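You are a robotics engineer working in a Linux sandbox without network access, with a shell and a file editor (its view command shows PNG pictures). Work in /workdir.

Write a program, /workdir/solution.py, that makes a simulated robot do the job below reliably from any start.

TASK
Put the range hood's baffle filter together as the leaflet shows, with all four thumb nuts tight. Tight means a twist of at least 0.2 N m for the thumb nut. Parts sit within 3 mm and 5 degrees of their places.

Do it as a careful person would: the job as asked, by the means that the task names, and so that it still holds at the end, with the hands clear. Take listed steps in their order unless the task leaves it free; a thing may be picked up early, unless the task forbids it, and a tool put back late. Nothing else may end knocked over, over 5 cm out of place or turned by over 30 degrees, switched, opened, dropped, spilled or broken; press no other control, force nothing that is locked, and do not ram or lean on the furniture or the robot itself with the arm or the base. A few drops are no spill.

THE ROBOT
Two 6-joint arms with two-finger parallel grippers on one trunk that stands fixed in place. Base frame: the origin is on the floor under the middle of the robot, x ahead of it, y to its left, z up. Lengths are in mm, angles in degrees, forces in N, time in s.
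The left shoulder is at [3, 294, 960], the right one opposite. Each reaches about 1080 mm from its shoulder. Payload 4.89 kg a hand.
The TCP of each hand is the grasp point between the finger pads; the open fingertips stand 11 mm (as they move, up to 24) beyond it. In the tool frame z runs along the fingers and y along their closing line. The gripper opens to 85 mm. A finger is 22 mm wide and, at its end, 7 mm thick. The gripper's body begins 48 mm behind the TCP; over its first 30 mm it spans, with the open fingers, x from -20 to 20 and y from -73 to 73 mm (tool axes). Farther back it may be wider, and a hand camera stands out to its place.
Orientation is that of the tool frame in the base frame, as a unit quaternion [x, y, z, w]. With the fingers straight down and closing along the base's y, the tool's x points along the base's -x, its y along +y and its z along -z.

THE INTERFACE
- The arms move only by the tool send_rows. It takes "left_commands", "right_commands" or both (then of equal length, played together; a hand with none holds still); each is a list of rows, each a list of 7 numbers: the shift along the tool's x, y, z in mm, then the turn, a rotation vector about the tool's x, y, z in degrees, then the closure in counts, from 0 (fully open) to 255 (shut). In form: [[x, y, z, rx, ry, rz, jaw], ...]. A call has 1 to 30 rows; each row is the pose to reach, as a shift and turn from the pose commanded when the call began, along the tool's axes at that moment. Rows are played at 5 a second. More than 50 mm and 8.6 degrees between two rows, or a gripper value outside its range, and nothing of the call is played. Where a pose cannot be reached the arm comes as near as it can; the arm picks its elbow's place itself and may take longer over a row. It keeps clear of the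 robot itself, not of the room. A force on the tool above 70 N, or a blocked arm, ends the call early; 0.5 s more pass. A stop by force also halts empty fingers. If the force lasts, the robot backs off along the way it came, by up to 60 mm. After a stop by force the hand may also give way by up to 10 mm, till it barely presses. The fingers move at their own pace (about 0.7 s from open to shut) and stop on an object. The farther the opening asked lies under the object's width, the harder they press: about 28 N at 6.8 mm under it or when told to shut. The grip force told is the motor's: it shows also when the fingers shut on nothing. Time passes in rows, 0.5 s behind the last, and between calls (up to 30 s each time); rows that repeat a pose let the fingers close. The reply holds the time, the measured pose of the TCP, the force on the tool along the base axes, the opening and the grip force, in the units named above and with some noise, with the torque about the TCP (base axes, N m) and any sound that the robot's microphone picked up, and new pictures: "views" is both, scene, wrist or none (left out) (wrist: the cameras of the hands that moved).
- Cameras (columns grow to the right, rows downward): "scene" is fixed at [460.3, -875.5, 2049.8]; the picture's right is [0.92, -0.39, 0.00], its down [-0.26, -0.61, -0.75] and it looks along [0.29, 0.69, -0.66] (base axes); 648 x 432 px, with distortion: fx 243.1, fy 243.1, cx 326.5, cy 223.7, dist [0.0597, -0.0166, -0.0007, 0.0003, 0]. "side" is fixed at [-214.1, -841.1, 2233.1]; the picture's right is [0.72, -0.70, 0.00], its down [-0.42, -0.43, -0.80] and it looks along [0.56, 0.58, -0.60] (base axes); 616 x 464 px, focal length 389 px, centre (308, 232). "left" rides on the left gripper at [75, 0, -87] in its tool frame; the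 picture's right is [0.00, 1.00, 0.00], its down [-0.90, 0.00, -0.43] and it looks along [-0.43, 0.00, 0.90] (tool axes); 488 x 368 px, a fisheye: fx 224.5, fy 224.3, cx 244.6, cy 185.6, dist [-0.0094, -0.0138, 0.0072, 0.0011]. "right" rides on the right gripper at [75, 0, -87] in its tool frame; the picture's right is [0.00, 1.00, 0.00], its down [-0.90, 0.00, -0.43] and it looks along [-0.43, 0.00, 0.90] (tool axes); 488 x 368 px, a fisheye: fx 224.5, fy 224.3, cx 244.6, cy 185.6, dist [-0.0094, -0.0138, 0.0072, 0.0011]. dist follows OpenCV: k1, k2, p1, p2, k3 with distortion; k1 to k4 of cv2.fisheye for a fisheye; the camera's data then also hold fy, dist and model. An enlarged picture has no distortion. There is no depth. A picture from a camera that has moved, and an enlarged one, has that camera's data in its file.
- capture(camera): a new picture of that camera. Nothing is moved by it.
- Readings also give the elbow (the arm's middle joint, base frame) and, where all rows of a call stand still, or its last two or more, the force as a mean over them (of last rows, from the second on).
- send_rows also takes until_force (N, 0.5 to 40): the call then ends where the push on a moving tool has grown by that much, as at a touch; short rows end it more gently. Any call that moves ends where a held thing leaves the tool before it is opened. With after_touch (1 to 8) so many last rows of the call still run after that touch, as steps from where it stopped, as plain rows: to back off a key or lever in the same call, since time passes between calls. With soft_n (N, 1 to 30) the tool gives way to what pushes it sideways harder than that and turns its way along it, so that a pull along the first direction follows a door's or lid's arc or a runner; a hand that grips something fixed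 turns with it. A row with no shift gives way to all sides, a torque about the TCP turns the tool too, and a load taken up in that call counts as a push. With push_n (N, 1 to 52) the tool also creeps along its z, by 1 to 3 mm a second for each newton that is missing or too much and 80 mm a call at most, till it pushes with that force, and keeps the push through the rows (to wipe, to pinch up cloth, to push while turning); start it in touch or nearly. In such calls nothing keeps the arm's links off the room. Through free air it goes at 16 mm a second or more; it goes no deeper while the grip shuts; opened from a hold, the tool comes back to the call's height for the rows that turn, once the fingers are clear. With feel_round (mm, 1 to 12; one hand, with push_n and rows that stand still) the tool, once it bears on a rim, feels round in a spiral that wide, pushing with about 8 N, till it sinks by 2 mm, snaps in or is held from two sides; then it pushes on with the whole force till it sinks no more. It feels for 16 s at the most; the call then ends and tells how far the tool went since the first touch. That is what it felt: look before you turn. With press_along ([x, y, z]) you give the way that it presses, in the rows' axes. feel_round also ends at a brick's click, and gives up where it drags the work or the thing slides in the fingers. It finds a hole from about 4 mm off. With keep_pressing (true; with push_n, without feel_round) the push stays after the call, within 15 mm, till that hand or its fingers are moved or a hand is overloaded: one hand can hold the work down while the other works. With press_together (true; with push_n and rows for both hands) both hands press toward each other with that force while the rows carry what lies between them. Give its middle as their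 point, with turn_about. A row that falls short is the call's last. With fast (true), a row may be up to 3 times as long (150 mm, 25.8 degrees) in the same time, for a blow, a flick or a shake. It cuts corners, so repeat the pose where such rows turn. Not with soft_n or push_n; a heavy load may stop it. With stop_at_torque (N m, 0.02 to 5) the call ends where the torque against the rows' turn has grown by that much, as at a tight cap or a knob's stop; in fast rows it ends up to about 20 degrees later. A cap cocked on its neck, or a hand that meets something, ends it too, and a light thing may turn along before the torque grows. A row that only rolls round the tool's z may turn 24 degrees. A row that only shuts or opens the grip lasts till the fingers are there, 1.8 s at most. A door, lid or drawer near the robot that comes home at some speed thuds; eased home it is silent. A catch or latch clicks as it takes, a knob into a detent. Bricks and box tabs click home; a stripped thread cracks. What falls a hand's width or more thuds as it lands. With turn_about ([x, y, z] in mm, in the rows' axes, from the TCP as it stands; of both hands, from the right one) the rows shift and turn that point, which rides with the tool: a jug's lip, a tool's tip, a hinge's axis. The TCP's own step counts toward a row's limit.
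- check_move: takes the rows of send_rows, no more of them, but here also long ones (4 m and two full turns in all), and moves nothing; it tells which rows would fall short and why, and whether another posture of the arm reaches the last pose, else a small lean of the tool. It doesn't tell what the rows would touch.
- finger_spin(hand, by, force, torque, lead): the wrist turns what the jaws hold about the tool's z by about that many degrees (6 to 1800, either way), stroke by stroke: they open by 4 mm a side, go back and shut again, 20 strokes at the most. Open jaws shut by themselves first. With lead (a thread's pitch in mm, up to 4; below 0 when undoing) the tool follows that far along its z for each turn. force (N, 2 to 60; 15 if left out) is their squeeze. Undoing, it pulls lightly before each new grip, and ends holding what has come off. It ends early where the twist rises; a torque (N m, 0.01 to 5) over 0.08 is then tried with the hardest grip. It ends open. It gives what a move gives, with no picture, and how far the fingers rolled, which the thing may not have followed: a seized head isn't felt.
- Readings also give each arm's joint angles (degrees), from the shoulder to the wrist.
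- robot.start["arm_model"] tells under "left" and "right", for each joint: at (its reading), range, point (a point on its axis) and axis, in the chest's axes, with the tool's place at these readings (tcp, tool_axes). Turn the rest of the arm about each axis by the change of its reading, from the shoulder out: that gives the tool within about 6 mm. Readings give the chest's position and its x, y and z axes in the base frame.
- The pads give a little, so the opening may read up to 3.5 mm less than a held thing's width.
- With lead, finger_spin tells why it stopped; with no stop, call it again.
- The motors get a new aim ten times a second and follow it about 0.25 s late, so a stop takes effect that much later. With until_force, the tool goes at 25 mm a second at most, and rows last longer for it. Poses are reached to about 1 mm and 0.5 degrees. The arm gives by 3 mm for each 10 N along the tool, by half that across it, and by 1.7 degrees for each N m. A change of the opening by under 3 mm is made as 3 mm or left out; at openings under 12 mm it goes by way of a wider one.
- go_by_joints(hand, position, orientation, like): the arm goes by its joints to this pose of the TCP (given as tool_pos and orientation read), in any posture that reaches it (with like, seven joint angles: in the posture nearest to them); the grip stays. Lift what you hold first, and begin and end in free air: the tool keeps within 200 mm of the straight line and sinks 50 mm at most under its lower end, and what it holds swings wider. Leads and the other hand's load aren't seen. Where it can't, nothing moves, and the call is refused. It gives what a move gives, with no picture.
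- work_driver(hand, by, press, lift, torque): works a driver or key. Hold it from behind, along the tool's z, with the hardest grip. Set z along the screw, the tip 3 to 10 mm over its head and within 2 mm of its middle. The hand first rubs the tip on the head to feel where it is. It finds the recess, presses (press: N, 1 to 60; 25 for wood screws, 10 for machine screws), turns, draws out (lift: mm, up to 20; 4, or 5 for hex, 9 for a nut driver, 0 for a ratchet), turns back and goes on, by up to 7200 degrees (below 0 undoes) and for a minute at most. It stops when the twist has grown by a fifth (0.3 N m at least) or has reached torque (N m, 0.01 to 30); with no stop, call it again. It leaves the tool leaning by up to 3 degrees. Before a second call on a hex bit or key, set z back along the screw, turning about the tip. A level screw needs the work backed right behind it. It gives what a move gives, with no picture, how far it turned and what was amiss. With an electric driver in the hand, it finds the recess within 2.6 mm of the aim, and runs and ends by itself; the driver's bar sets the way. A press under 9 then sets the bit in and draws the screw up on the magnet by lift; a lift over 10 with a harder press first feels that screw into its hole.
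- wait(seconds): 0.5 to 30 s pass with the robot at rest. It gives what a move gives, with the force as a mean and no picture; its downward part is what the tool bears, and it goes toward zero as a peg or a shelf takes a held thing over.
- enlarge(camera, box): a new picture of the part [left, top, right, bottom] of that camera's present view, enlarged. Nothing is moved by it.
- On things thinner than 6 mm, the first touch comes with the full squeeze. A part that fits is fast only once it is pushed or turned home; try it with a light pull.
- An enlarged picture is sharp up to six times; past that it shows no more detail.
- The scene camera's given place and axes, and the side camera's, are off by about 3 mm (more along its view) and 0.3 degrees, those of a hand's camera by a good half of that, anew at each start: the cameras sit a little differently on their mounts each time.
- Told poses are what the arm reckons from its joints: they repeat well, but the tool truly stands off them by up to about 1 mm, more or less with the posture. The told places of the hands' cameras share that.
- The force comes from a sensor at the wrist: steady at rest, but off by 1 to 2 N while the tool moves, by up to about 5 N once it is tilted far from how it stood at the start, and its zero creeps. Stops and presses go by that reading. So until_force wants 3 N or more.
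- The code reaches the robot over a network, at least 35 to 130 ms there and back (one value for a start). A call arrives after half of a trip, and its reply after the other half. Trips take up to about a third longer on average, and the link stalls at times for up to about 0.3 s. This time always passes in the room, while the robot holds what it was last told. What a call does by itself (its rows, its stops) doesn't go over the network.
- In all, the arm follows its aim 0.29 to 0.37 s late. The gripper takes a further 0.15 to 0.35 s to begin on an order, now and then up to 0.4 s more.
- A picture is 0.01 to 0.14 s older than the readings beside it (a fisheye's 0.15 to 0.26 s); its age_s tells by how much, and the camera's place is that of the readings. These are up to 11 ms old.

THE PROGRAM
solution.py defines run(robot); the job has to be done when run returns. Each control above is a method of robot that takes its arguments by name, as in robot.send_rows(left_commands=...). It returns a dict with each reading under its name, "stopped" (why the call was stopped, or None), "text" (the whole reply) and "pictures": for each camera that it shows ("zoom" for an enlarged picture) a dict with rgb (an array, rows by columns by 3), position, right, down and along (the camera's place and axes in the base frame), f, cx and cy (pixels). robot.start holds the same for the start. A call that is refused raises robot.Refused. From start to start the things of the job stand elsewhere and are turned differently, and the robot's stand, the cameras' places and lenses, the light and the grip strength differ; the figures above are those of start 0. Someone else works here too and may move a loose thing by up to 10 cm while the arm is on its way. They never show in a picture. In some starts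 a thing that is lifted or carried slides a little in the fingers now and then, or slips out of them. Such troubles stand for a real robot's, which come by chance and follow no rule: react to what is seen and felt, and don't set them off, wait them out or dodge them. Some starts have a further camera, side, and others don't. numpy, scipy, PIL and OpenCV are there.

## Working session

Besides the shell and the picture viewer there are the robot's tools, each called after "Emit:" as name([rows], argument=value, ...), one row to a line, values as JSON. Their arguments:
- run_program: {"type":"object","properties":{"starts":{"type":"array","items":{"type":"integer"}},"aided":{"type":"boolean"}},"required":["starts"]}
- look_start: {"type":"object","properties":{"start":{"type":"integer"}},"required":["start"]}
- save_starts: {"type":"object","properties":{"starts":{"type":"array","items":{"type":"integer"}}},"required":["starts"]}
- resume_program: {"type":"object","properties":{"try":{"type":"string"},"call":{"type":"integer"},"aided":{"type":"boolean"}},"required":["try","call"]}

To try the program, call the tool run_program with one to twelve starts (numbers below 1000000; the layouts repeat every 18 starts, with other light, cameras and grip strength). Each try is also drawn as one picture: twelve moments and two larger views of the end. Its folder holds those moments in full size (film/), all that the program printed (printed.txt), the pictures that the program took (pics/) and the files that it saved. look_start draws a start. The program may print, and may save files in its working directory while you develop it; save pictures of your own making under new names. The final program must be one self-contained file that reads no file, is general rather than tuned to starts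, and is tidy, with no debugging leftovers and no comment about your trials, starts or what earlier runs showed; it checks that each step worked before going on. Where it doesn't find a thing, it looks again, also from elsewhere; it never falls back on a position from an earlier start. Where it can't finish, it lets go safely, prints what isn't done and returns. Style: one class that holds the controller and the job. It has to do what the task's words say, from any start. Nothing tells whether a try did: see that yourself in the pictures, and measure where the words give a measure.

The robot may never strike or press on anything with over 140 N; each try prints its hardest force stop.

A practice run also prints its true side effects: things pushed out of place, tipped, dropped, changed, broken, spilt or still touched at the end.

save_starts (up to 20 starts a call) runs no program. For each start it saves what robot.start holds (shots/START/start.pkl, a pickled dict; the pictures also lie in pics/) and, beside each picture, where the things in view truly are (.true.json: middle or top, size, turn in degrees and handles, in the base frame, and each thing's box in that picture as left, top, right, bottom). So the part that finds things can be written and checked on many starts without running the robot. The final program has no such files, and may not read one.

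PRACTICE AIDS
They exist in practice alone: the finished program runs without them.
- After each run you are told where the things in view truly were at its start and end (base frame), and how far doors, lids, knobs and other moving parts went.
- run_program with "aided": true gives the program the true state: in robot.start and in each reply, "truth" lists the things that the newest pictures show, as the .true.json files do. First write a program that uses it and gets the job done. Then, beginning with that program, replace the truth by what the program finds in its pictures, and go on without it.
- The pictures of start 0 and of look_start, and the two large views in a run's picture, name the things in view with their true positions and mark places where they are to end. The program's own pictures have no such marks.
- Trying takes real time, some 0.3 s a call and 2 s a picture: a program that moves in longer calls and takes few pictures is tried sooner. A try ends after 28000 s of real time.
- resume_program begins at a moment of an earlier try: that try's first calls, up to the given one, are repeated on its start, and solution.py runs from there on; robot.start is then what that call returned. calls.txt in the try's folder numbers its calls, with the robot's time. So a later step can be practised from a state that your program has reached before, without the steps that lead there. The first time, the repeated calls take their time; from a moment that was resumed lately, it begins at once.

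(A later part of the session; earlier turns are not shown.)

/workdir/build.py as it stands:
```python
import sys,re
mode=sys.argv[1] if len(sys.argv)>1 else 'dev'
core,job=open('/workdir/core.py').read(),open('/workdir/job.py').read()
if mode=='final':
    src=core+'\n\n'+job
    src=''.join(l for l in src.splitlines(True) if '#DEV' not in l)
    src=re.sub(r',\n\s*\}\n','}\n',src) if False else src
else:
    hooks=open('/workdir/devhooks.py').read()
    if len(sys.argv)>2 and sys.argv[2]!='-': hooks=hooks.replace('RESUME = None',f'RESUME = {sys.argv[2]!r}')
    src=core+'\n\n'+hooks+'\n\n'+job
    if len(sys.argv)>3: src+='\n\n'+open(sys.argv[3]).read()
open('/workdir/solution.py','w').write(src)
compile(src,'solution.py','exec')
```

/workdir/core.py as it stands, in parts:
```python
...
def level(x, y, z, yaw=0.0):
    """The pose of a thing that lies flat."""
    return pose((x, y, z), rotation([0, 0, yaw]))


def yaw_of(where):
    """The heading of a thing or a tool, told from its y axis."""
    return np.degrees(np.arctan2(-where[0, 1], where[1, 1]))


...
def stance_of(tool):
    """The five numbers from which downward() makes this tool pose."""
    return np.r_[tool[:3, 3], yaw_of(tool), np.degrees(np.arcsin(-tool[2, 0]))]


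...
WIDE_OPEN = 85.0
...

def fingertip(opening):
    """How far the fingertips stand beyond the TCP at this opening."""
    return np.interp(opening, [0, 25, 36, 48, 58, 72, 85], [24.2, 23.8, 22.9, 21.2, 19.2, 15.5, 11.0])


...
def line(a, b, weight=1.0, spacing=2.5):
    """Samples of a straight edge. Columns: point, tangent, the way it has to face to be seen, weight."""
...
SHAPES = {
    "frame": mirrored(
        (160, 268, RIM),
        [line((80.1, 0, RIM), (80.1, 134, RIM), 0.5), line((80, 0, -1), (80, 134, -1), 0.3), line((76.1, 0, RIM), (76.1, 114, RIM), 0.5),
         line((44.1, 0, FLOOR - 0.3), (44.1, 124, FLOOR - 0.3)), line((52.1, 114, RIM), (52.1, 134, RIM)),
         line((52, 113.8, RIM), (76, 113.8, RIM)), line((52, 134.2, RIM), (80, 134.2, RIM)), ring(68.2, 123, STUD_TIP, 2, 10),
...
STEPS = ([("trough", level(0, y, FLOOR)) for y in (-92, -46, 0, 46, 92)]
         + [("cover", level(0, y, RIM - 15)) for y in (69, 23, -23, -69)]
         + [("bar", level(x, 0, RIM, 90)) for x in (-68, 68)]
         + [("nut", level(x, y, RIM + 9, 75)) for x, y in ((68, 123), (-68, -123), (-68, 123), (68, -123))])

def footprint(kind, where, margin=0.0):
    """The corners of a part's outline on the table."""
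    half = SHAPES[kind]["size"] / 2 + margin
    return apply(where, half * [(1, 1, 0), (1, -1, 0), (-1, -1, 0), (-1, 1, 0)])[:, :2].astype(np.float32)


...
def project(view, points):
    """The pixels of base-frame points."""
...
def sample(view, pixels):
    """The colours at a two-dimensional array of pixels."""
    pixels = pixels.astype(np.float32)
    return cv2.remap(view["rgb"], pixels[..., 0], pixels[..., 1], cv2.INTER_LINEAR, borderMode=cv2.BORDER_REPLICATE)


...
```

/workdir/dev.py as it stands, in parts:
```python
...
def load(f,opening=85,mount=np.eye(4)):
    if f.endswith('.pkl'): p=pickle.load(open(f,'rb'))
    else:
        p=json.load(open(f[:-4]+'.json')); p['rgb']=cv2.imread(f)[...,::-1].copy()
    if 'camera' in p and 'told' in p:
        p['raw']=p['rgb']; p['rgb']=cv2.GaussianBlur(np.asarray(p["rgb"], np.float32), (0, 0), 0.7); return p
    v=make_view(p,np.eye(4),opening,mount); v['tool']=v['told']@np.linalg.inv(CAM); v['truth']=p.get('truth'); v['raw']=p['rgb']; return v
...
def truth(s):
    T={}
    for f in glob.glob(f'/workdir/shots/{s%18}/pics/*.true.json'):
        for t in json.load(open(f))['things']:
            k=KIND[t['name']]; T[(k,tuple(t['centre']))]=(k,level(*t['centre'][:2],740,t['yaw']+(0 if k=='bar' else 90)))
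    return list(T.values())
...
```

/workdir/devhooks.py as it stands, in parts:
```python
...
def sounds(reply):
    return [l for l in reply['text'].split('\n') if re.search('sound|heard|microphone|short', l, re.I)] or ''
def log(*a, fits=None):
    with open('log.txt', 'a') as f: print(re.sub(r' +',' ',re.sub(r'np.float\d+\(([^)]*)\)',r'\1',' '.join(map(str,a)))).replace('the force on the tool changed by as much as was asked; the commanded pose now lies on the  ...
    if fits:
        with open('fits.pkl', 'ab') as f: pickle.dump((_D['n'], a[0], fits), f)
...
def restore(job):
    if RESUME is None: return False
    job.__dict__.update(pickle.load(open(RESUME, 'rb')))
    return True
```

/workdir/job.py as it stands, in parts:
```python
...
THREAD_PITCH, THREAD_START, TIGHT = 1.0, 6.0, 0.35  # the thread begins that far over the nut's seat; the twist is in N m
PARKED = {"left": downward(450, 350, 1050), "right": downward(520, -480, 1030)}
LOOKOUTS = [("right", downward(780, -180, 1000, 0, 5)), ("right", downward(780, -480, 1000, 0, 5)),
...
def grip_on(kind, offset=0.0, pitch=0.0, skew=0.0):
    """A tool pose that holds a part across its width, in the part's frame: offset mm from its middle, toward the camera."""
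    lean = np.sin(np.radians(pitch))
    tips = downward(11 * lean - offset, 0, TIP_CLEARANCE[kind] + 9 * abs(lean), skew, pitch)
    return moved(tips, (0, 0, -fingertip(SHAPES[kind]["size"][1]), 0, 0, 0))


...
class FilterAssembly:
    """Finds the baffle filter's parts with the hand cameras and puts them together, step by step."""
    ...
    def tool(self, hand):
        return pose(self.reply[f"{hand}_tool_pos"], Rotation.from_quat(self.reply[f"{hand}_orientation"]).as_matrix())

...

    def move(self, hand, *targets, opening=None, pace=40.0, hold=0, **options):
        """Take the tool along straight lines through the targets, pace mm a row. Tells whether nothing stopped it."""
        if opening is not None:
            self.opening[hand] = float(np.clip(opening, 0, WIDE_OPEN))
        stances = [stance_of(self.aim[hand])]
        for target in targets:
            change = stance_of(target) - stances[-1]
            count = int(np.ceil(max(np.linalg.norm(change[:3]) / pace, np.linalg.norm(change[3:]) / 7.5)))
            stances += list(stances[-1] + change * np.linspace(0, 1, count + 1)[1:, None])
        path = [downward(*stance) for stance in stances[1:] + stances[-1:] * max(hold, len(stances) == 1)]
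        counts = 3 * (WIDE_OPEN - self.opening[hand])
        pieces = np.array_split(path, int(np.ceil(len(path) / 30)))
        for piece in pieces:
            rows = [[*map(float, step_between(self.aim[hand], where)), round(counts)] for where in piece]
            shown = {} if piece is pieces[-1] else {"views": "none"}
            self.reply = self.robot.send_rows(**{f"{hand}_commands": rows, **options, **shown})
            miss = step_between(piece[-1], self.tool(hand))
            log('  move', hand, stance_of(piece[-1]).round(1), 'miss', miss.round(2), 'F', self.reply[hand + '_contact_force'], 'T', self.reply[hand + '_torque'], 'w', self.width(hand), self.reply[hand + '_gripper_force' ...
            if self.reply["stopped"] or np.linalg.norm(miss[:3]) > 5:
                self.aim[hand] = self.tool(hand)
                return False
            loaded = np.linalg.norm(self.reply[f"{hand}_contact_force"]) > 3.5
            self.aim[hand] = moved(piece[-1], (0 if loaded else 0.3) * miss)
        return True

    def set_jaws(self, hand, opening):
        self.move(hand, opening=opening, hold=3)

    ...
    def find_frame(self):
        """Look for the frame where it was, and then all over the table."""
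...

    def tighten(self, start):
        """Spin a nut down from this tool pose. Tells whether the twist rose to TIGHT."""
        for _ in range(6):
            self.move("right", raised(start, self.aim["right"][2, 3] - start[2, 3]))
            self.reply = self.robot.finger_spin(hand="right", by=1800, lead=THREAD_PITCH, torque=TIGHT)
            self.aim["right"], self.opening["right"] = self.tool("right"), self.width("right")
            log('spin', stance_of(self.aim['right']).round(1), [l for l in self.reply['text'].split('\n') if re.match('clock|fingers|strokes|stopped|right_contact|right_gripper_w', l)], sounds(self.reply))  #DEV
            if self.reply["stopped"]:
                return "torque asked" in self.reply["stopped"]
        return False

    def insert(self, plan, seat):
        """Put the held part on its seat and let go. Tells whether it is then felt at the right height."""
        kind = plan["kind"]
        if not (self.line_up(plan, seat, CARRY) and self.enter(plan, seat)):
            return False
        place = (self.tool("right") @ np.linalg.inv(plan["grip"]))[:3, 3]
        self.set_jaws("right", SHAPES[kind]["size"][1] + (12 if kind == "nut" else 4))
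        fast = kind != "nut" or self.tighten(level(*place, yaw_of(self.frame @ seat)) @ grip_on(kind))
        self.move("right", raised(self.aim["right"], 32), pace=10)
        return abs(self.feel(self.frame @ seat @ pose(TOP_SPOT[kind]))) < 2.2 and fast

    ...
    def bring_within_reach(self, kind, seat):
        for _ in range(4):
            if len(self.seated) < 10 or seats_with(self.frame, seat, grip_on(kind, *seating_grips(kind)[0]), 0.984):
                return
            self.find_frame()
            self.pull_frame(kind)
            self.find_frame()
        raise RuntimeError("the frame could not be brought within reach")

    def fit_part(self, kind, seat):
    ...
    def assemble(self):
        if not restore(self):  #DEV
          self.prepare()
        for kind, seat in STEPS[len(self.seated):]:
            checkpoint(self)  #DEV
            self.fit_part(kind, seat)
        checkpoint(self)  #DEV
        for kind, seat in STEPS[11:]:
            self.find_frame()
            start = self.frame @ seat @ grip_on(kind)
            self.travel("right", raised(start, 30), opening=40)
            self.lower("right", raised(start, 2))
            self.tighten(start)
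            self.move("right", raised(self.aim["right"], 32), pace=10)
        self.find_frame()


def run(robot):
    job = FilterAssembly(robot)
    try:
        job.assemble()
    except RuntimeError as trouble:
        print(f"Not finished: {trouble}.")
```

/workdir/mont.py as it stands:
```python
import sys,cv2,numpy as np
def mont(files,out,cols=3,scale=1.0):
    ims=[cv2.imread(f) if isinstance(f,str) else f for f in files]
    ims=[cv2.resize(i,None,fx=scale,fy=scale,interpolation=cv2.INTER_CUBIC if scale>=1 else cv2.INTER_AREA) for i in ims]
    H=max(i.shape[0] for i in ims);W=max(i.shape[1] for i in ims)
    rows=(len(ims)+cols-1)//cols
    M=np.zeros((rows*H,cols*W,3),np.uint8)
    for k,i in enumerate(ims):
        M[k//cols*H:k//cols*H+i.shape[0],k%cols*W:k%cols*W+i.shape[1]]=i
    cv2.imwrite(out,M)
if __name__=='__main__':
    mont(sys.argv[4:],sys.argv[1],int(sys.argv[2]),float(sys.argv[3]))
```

```bash
cd /workdir; cut -c1-260 runs/017_start4/log.txt | grep -v "^ view\|^ seen\|^ move"
```

```text
CHECKPOINT 11 clock 463.8 [('nut', 788, -717, 0.56), ('nut', 933, -586, 0.99), ('nut', 1049, -478, 0.94), ('nut', 882, -711, 0.53), ('nut', 803, -577, 0.92), ('nut', 634, -519, 1.0)]
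 frame 0.57 [ 0.37 0.48 0.06 0.05 -0.07 -0.27]
pull (44.0, 20, 16) [ 843.47 -182.61 739.5 0. 0. 15.97]
 frame 0.55 [-1.28 -2.93 0.16 0.01 -0.06 -3.26]
pick right nut (0, 0, 0, 0) True 0.0 [ 801.61 -577.05 739.5 0. 0. -0.02]
 under 0.67 [-0.29 0.28 0.85 0. -0. -0.08]
 held free 0.67 [-0.69 0.21 0.48 -0.02 1.98 0. ]
 held 0.66 0.66 [-0.01 0.19 0. 0. 0. -0. ]
 frame free 0.7 [ 0.14 -0.86 0.31 0.03 0.05 0.06]
 frame 0.7 [ 0.06 -0.88 0.39 0. 0. 0. ]
 held free 0.66 [-0.79 0.24 0.65 -0.04 1.95 -0. ]
 held 0.64 0.64 [-0. 0.22 0. 0. 0. -0. ]
 frame free 0.72 [-0.17 0.16 0.21 0.01 0.04 0.03]
 frame 0.72 [-0.19 0.14 0.27 0. 0. 0. ]
insert nut (0, 0) gap 0 short 5.77 [ 0.13 0.05 -5.77 -0.25 -0.08 -0.02]
spin [ 883.2 -50.4 805.2 -132.9 -0.1] ['clock: 597.5', 'right_contact_force: [-0.3, -0.1, 0.0]', 'right_gripper_width: 40.9', 'fingers rolled: 1120.0', 'strokes: 7'] 
spin [881.9 -50.8 803.5 -29. -0.3] ['clock: 666.5', 'right_contact_force: [-0.4, -0.3, 1.3]', 'right_gripper_width: 40.3', 'fingers rolled: 886.0', 'strokes: 7', 'stopped: the twist at the wrist rose to the torque asked for'] 
feel 0.1
CHECKPOINT 12 clock 677.9 [('nut', 788, -717, 0.56), ('nut', 1049, -478, 0.94), ('nut', 882, -711, 0.53), ('nut', 634, -519, 1.0), ('nut', 934, -586, 0.95)]
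pick right nut (0, 0, 0, 0) True 0.0 [ 633.36 -518.13 739.5 0. 0. -0.02]
 under 0.68 [-0.23 0.07 0.59 0. -0.01 -0.07]
 held free 0.65 [ 0.21 0.45 -0.08 -0.07 0.24 0. ]
 held 0.65 0.65 [ 0.19 0.46 -0. -0.01 0. 0. ]
 frame 0.61 [-1.45 2.11 -0.03 0.03 0.01 0.42]
 held free 0.61 [-0.24 -0.36 0.32 -0.01 -0.05 0. ]
 held 0.61 0.61 [-0.01 -0.37 0. 0. -0. -0. ]
 frame free 0.65 [ 0.3 -0.09 -0.07 0.05 0.01 -0.1 ]
 frame 0.63 [ 0.05 -0.14 -0.09 0.01 0. -0. ]
insert nut (0, 0) gap 0 short 5.96 [-0.15 -0.58 -5.96 0.09 0.24 -0.08]
spin [ 803.4 -319.3 807.2 -151.8 0.6] ['clock: 782.2', 'right_contact_force: [0.2, -0.9, 0.5]', 'right_gripper_width: 40.9', 'fingers rolled: 1140.0', 'strokes: 7'] 
spin [ 803.6 -319.5 805.8 -16.2 0.4] ['clock: 853.0', 'right_contact_force: [-0.7, -1.0, 0.6]', 'right_gripper_width: 40.0', 'fingers rolled: 855.0', 'strokes: 7', 'stopped: the twist at the wrist rose to the torque asked for'] 
feel 0.0
CHECKPOINT 13 clock 863.7 [('nut', 788, -717, 0.56), ('nut', 1049, -478, 0.94), ('nut', 882, -711, 0.53), ('nut', 934, -586, 0.95)]
pick right nut (0, 0, 0, 0) True 0.0 [ 932.31 -586.34 739.5 0. 0. -0.03]
 under 0.67 [-0.26 0.13 0.57 -0. -0. -0.06]
 held free 0.67 [-0.07 0.47 0.59 -0.01 1.28 0. ]
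 held 0.66 0.66 [ 0.49 0.48 0. -0.01 -0. -0. ]
 frame 0.57 [ 2.22 -0.48 0.06 0.02 -0.07 -0.32]
 held free 0.64 [-0.06 -0.02 -0.12 -0.04 -1.37 0. ]
 held 0.63 0.63 [-0.34 -0.02 0. -0. -0. -0. ]
 frame free 0.59 [-0.36 0.07 -0.17 -0.03 -0.03 0.36]
 frame 0.56 [-0.28 -0.08 0.15 0. -0.01 -0. ]
insert nut (0, 0) gap 0 short 5.67 [ 0.5 0.76 -5.67 0.01 -0. 0.09]
spin [ 749. -80.2 805.5 -131.8 -0.1] ['clock: 971.8', 'right_contact_force: [-0.6, -0.8, 1.0]', 'right_gripper_width: 40.0', 'fingers rolled: 1120.0', 'strokes: 7'] 
spin [748.4 -80.6 803.2 -36.1 -0.3] ['clock: 1042.4', 'right_contact_force: [-0.4, -0.5, 1.0]', 'right_gripper_width: 40.0', 'fingers rolled: 886.0', 'strokes: 7', 'stopped: the twist at the wrist rose to the torque asked for'] 
feel 0.1
CHECKPOINT 14 clock 1053.8 [('nut', 1049, -478, 0.94), ('nut', 882, -711, 0.53), ('nut', 788, -725, 0.65)]
pick right nut (0, 0, 21, 0) False 81.0 [1049.75 -477.74 739.5 0. 0. -0.03]
 under 0.67 [-0.38 0.07 0.47 -0.01 -0.01 -0.05]
spot 5.149682231047131 [ 947.2 -471.74 739.5 0. 0. -0. ]
pick right nut (0, 0, 0, 0) True 0.0 [ 947. -472.18 739.5 0. 0. -0.03]
 under 0.68 [-0.2 0.39 0.72 -0. -0.01 -0.08]
 held free 0.62 [-0.29 0.27 0.13 -0.03 1.57 0. ]
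 held 0.6 0.6 [ 0.05 0.27 -0. -0. 0. 0. ]
 frame 0.7 [-2.03 0.24 0.17 -0.02 -0.01 0.26]
 held free 0.58 [-0.46 -0.11 0.04 -0.03 2.26 -0. ]
 held 0.55 0.55 [-0.08 -0.1 -0. -0. 0. 0. ]
 frame free 0.71 [ 0.27 0.12 0.25 -0.03 0. -0.03]
 frame 0.71 [ 0.23 0.13 0.28 -0. 0. -0. ]
insert nut (0, 0) gap 0 short 6.46 [ 0.35 0.1 -6.46 -0.23 0.09 0.02]
spin [ 935. -289.1 805.7 -151.9 0.6] ['clock: 1181.3', 'right_contact_force: [0.1, -0.7, 0.5]', 'right_gripper_width: 40.0', 'fingers rolled: 1140.0', 'strokes: 7'] 
spin [ 934.9 -289.1 803.3 -8.7 0.7] ['clock: 1251.0', 'right_contact_force: [-0.6, -0.4, 0.3]', 'right_gripper_width: 39.1', 'fingers rolled: 855.0', 'strokes: 7', 'stopped: the twist at the wrist rose to the torque asked for'] 
feel -0.2
CHECKPOINT 15 clock 1261.8 [('nut', 882, -711, 0.53), ('nut', 788, -725, 0.65)]
 frame 0.6 [ 1.22 -0. 0.18 -0.04 -0.04 -0.23]
spin [880.4 -50.1 804.2 85.2 0.1] ['clock: 1285.6', 'right_contact_force: [-0.7, -0.4, -0.1]', 'right_gripper_width: 39.1', 'fingers rolled: 1.0', 'strokes: 2', 'stopped: the twist at the wrist rose to the torque asked for'] 
 frame 0.58 [-1.3 0.54 0.25 -0.01 -0.09 0.5 ]
spin [ 802.3 -320.1 805.7 79.6 -0.1] ['clock: 1310.6', 'right_contact_force: [-0.1, 0.2, 0.2]', 'right_gripper_width: 40.0', 'fingers rolled: 1.0', 'strokes: 2', 'stopped: the twist at the wrist rose to the torque asked for'] 
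 frame 0.61 [ 0.8 -0.29 0.19 0.05 -0. -0.56]
spin [748. -79.5 804.9 82.6 0.2] ['clock: 1335.6', 'right_contact_force: [-0.4, -0.9, 0.6]', 'right_gripper_width: 40.0', 'fingers rolled: 0.0', 'strokes: 2', 'stopped: the twist at the wrist rose to the torque asked for'] 
 frame 0.58 [-1.08 -0.25 0.34 0.02 -0.08 0.49]
spin [ 934.7 -289. 805.2 79.7 0. ] ['clock: 1361.4', 'right_contact_force: [-0.8, -1.0, 0.2]', 'right_gripper_width: 40.3', 'fingers rolled: 1.0', 'strokes: 2', 'stopped: the twist at the wrist rose to the torque asked for'] 
 frame 0.57 [-0.65 -0.12 0.06 -0.02 -0.07 -0.18]
```

```bash
cd /workdir && python3 - <<'E'
from dev import *
ims=[]
for s in range(18):
    v=load(f'shots/{s}/pics/000_right.png')
    xs=np.arange(780,1240,2.);ys=np.arange(120,-700,-2.)
    P=np.stack(np.meshgrid(xs,ys,740.),-1)[:,:,0]
    im=sample(v,project(v,P)).astype(np.uint8)[...,::-1].copy()
    F=[w for k,w in truth(s) if k=='frame'][0]
    q=footprint('frame',F); cv2.polylines(im,[np.c_[(q[:,0]-780)/2,(120-q[:,1])/2].astype(np.int32)],True,(0,255,0))
    for x in (900,1000,1100): cv2.line(im,((x-780)//2,0),((x-780)//2,409),(255,0,0))
    cv2.putText(im,str(s),(5,18),0,.6,(0,255,255),2); ims.append(im)
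mont(ims,'v/b.png',9)
E
```

```text
(no output)
```

View /workdir/v/b.png

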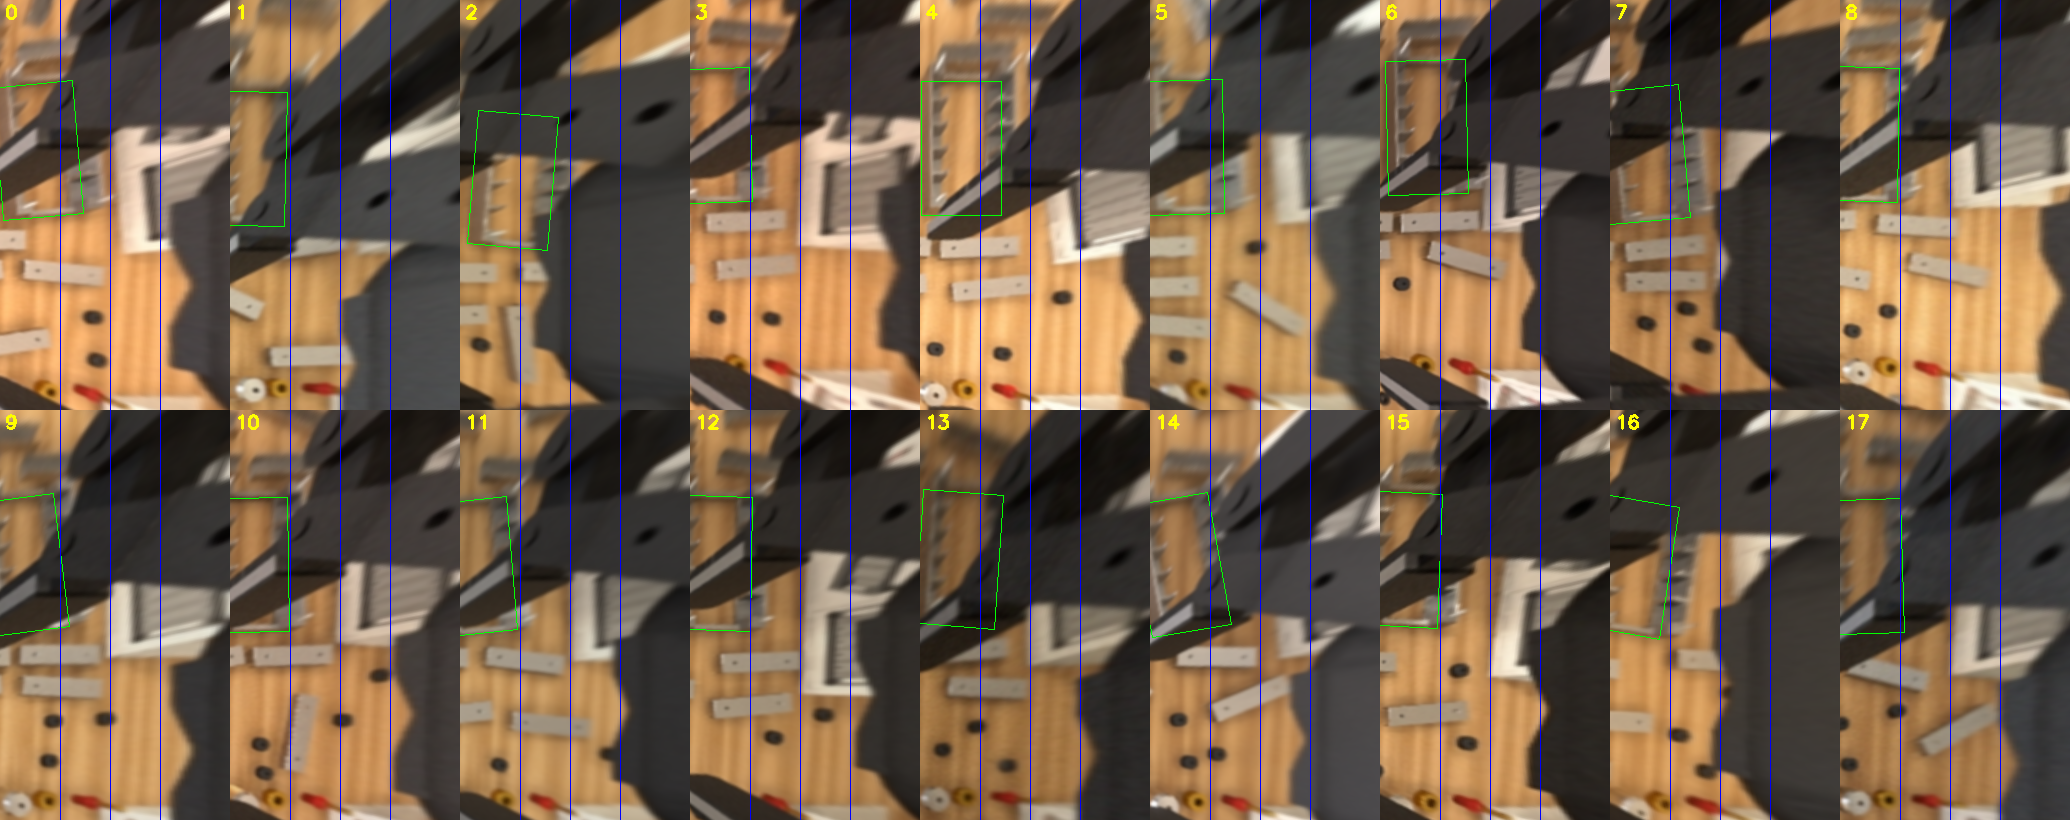

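```bash
cd /workdir && python3 - <<'E'
s=open('job.py').read()
a=s.index('    def tighten(self, start):'); b=s.index('    def insert(self, plan, seat):')
s=s[:a]+'''    def stroke(self, way, opening, **options):
        """Set the jaws, then roll the tool by STROKE, clockwise or back. Tells whether nothing stopped it."""
        rows = [[0, 0, 0, 0, 0, way * angle, jaw_counts(opening)] for angle in range(0, STROKE + 1, 24)]
        self.take_reply("right", self.robot.send_rows(right_commands=rows, **options))
        log('  stroke', stance_of(self.aim['right']).round(1), self.reply['right_contact_force'], self.reply['right_torque'], self.width('right'), self.reply['stopped'], self.reply['clock'], sounds(self.reply))  #DEV
        return not self.reply["stopped"]

    def screw_down(self, start):
        """Spin a started nut down from this tool pose, with the camera kept on the robot's side. Tells whether it got tight."""
        width = SHAPES["nut"]["size"][1]
        self.move("right", start)
        for _ in range(int((THREAD_START / THREAD_PITCH - 1) * 360 / STROKE)):
            if not (self.stroke(1, width - 4, stop_at_torque=0.12) and self.stroke(-1, width + 10)):
                break
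        self.set_jaws("right", width + 12)
        for _ in range(7):
            self.move("right", start)
            self.take_reply("right", self.robot.finger_spin(hand="right", by=400, lead=THREAD_PITCH, torque=TIGHT))
            log('spin', stance_of(self.aim['right']).round(1), [l for l in self.reply['text'].split('\\n') if re.match('clock|fingers|strokes|stopped|right_contact|right_gripper_w', l)], sounds(self.reply))  #DEV
            if self.reply["stopped"]:
                return "torque asked" in self.reply["stopped"]
        return False

'''+s[b:]
s=s.replace('''        fast = kind != "nut" or self.tighten(level(*place, yaw_of(self.frame @ seat)) @ grip_on(kind))
''','''        fast = kind != "nut" or self.screw_down(level(*place[:2], self.table + seat[2, 3] + 1.5, yaw_of(self.frame @ seat)) @ grip_on(kind))
''')
s=s.replace('''        counts = 3 * (WIDE_OPEN - self.opening[hand])
''','').replace("round(counts)]","jaw_counts(self.opening[hand])]")
s=s.replace('''    def move(self, hand, *targets''','''    def take_reply(self, hand, reply):
        """Go on from where a call has left the hand."""
        self.reply = reply
        self.aim[hand], self.opening[hand] = self.tool(hand), min(self.width(hand), WIDE_OPEN)

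    def move(self, hand, *targets''')
s=s.replace("PARKED = {","STROKE = 192  # degrees\nPARKED = {",1)
a=s.index('        for kind, seat in STEPS[11:]:\n            self.find_frame()'); b=s.index('\n\ndef run(robot)')
s=s[:a]+'        self.find_frame()\n'+s[b:]
open('job.py','w').write(s)
s=open('core.py').read()
s=s.replace('''def fingertip(opening):''','''def jaw_counts(opening):
    return round(3 * (WIDE_OPEN - opening))


def fingertip(opening):''')
open('core.py','w').write(s)
E
cat > x5.py <<'E'
def run(robot):
    job=FilterAssembly(robot); restore(job); job.fit_part(*STEPS[12])
E
python3 build.py dev /workdir/runs/010_start4/state11.pkl x5.py
```

```text
(no output)
```

Emit:
resume_program(try="010_start4", call=190, aided=true)

```text
start 4: the program ran to its end; ended at 595 s after 40 calls; force stops 0; side effects: none; picture: runs/018_start4/film.png
truly, at the start (base frame, mm): filter frame middle [863.0, -177.0, 763.0], turned -90.0 degrees; grease trough middle [905.0, 155.0, 747.0], turned 117.0 degrees; grease trough middle [695.0, 59.0, 747.0], turned -87.0 degrees; grease trough middle [691.0, 137.0, 747.0], turned -80.0 degrees; grease trough middle [890.0, -5.0, 747.0], turned -88.0 degrees; grease trough middle [970.0, 69.0, 747.0], turned -91.0 degrees; baffle cover middle [716.0, -374.0, 747.0], turned -95.0 degrees; baffle cover middle [708.0, -456.0, 747.0], turned -84.0 degrees; baffle cover middle [886.0, -381.0, 747.0], turned -88.0 degrees; baffle cover middle [909.0, -459.0, 747.0], turned -84.0 degrees; clamp bar middle [748.0, -129.0, 744.0], turned -91.0 degrees; clamp bar middle [666.0, -176.0, 744.0], turned 92.0 degrees; thumb nut middle [1050.0, -478.0, 748.0], turned 41.0 degrees; thumb nut middle [933.0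, -586.0, 748.0], turned 132.0 degrees; thumb nut middle [802.0, -577.0, 748.0], turned 117.0 degrees; thumb nut middle [634.0, -518.0, 748.0], turned -150.0 degrees
truly, at the end (base frame, mm): filter frame middle [863.0, -177.0, 763.0], turned -90.0 degrees; grease trough middle [862.0, -269.0, 752.0], turned -90.0 degrees; grease trough middle [862.0, -85.0, 752.0], turned -90.0 degrees; baffle cover middle [863.0, -200.0, 759.0], turned -90.0 degrees; baffle cover middle [863.0, -245.0, 759.0], turned -90.0 degrees; baffle cover middle [863.0, -108.0, 759.0], turned -90.0 degrees; baffle cover middle [862.0, -153.0, 759.0], turned -90.0 degrees; clamp bar middle [794.0, -177.0, 771.0], turned -90.0 degrees; clamp bar middle [930.0, -177.0, 771.0], turned -90.0 degrees; thumb nut middle [1050.0, -478.0, 748.0], turned 41.0 degrees; thumb nut middle [933.0, -586.0, 748.0], turned 132.0 degrees; thumb nut middle [794.0, -299.0, 783.0], turned 161.0 degrees; thumb nut middle [634.0, -518.0, 748.0], turned -150.0 degrees; filter leaflet middle [1113.0, -190.0, 873.0], turned -83.0 degrees; bell cover middle [780.0, -655.0, 761.0], turned -90.0 degrees; bonnet nut middle [860.0, -655.0, 748.0], turned -90.0 degrees
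```

```bash
cd /workdir; cut -c1-260 runs/018_start4/log.txt | grep -v "^ view\|^ seen" | tail -42
```

```text
 held 0.63 0.63 [ 0.8 0.33 0. -0. 0. -0. ]
 frame free 0.64 [-0.09 0.91 -0.03 0. -0.01 0.13]
 frame 0.65 [ 0.18 0.91 -0.05 0. -0. 0. ]
 move right [ 795.1 -300.5 818.6 75.2 0. ] miss [-0.1 -0.64 0.33 0.23 -0.11 -0.21] F [-0.3, -0.9, 0.6] T [0.14, -0.05, 0.0] w 26.7 37.5 None 483.7 
 held free 0.63 [-1.04 0.01 0.96 0.01 0.62 0. ]
 held 0.61 0.61 [-0.2 0. 0.01 0. -0. -0. ]
 frame free 0.66 [-0.39 0.08 -0.19 0.04 0.03 0.04]
 frame 0.66 [-0.31 0.04 -0.19 0. 0. 0. ]
 move right [ 794.8 -300.3 818.6 75.2 0. ] miss [-0.03 -0.09 0.23 0.23 -0.11 -0.21] F [-0.3, -0.7, 0.6] T [0.11, -0.05, -0.01] w 26.7 37.9 None 484.8 
 move right [ 794.8 -300.3 801.1 75.2 0. ] miss [ 0.05 0.2 -7.27 0.32 -0.04 -0.21] F [-0.6, -0.2, 1.1] T [0.03, -0.13, 0.02] w 26.7 38.1 stopped in row 10 (right hand): TOUCH 487.5 
insert nut (0, 0) gap 0 short 5.77 [ 0.05 0.2 -5.77 0.32 -0.04 -0.21]
 move right [ 794.5 -299. 808.4 -98.5 0. ] miss [ 0.81 0.48 0.6 0.24 -0.06 0.47] F [0.1, 1.9, 4.2] T [0.16, -0.27, 0.02] w 26.7 38.3 None 492.9 
 move right [ 794.5 -299. 815.4 -98.5 0. ] miss [ 0.91 0.47 7.6 0.22 -0.22 0.47] F [1.1, 0.9, 0.6] T [0.09, -0.06, 0.01] w 26.7 38.1 stopped in row 7 (right hand): TOUCH 494.8 
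 move right [ 795.1 -298.2 807.8 -99. 0.3] miss [-1.12 -0.03 0.11 0.24 0.16 -0. ] F [0.0, -0.3, 0.4] T [0.05, -0.02, 0.01] w 38.9 0.0 None 496.0 
 move right [ 795.2 -298.9 804.1 75.2 0. ] miss [ 0.61 0.15 -0.26 -0.21 0.27 -0.21] F [-0.3, -0.5, 0.9] T [0.06, -0.06, 0.0] w 38.9 0.2 None 501.5 
 stroke [ 794.9 -299.4 803.9 -116.7 -0.2] [-1.0, -0.4, 1.0] [0.03, -0.11, 0.03] 26.7 None 504.3 
 stroke [ 794.7 -299.4 804. 75.5 -0.1] [-0.5, -1.0, 0.2] [0.16, -0.09, 0.0] 36.8 None 507.2 
 stroke [ 794.8 -299. 803.3 -116.6 -0.1] [-0.1, -0.8, -1.7] [0.2, -0.1, 0.02] 26.4 None 510.9 
 stroke [ 795.1 -299.3 804.4 75.4 -0.1] [-0.4, -0.8, 0.8] [0.13, -0.07, 0.01] 37.1 None 514.6 
 stroke [ 794.9 -299.4 803.9 -116.5 -0.1] [-0.6, -0.6, 0.6] [0.1, -0.05, 0.03] 26.7 None 517.7 
 stroke [ 795.1 -299.4 804. 75.6 0.2] [-0.3, -0.4, -0.1] [0.06, -0.05, 0.01] 36.8 None 520.5 
 stroke [ 794.7 -299.3 803.7 -116.7 0.1] [-0.2, -0.6, 0.4] [0.1, -0.07, 0.02] 26.7 None 523.4 
 stroke [ 794.8 -299.3 804.3 75.5 -0.2] [-0.7, -0.4, 0.7] [0.06, -0.1, 0.0] 36.8 None 526.2 
 stroke [ 794.7 -299.4 803.9 -116.7 -0.1] [0.0, -0.6, 0.7] [0.1, 0.04, 0.03] 26.4 None 529.1 
 stroke [ 794.6 -299.4 804.1 75.7 -0. ] [-1.0, -0.5, 0.8] [0.09, -0.14, 0.0] 37.7 None 531.7 
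 stroke [ 794.9 -299.1 803.5 -116.8 -0.1] [-0.3, -0.4, 0.6] [0.08, -0.1, -0.01] 26.7 None 535.4 
 stroke [ 794.9 -299.5 804.3 75.3 -0.1] [-0.2, -0.2, 1.2] [0.04, -0.02, 0.01] 37.1 None 539.1 
 stroke [ 795. -299.1 803.8 -117.1 -0.1] [2.3, 1.8, 1.1] [0.04, -0.15, 0.04] 26.4 None 542.0 
 stroke [ 794.8 -299.8 804.3 75.5 0. ] [0.6, -0.3, 0.9] [0.06, 0.07, 0.0] 36.5 None 544.8 
 stroke [ 795.3 -299. 803.7 -117.1 -0.1] [2.1, 2.0, 0.7] [0.06, 0.08, 0.03] 26.7 None 547.7 
 stroke [ 794.9 -299.9 804.5 75.5 -0.1] [-0.1, -0.3, 0.2] [0.05, -0.01, -0.01] 36.8 None 550.5 
 stroke [ 795.2 -298.9 803.5 -116.7 -0.1] [0.3, 2.4, 0.5] [0.02, -0.14, 0.03] 26.7 None 553.5 
 stroke [ 794.8 -299.9 803.9 75.5 -0.1] [-0.5, 0.2, 0.4] [-0.01, -0.08, 0.0] 36.8 None 556.5 
 move right [ 794.8 -299.9 803.9 75.5 -0.1] miss [-0. -0. 0. -0.23 0. -0. ] F [-0.3, 0.0, 0.0] T [0.01, -0.04, 0.0] w 40.0 0.1 None 557.8 
 move right [ 795.2 -298.9 804.1 75.2 0. ] miss [-0.02 0.11 0.24 -0.23 0.11 -0.21] F [-0.4, -0.1, 0.6] T [0.03, -0.08, -0.01] w 40.0 0.0 None 558.6 
spin [ 794.5 -299.2 803.3 25.8 0.2] ['clock: 585.8', 'right_contact_force: [-0.1, -0.2, 1.1]', 'right_gripper_width: 40.0', 'fingers rolled: 276.0', 'strokes: 4', 'stopped: the twist at the wrist rose to the torque asked for'] 
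 move right [ 794.5 -299.2 835.3 25.8 0.2] miss [ 0.27 0.35 -0.3 -0.15 -0.14 0.11] F [-0.9, -0.6, 0.3] T [0.09, -0.15, -0.01] w 40.0 0.1 None 587.3 
 move right [ 794.6 -299.6 828.7 75.2 0. ] miss [ 0.49 -0.3 -0.4 -0.07 0.09 -0.05] F [-0.5, -0.4, 1.3] T [0.07, -0.08, 0.01] w 0.0 29.5 None 590.3 
 move right [ 794.6 -299.6 822.7 75.2 0. ] miss [ 0.45 0.33 -0.2 -0.07 0.09 -0.05] F [-0.1, 0.0, 1.5] T [0.01, -0.03, 0.01] w 0.0 29.7 None 591.4 
 move right [ 794.6 -299.6 804.7 75.2 0. ] miss [ -0.52 -0.24 -10. -0.07 0.09 -0.05] F [-0.6, -0.3, 2.1] T [0.07, -0.11, 0.02] w 0.0 29.6 stopped in row 12 (right hand): TOUCH 594.4 
feel 0.0
 move right [ 795. -299.2 839.5 75.3 -0.1] miss [ 0.1 0.39 0.6 -0.07 0. -0. ] F [0.0, -0.1, -0.1] T [0.01, -0.01, 0.0] w 0.0 29.3 None 595.4 
```

```bash
cd /workdir && sed -i 's/RIM + 9, 75)/RIM + 9, 85)/' core.py && python3 build.py dev
```

```text
(no output)
```

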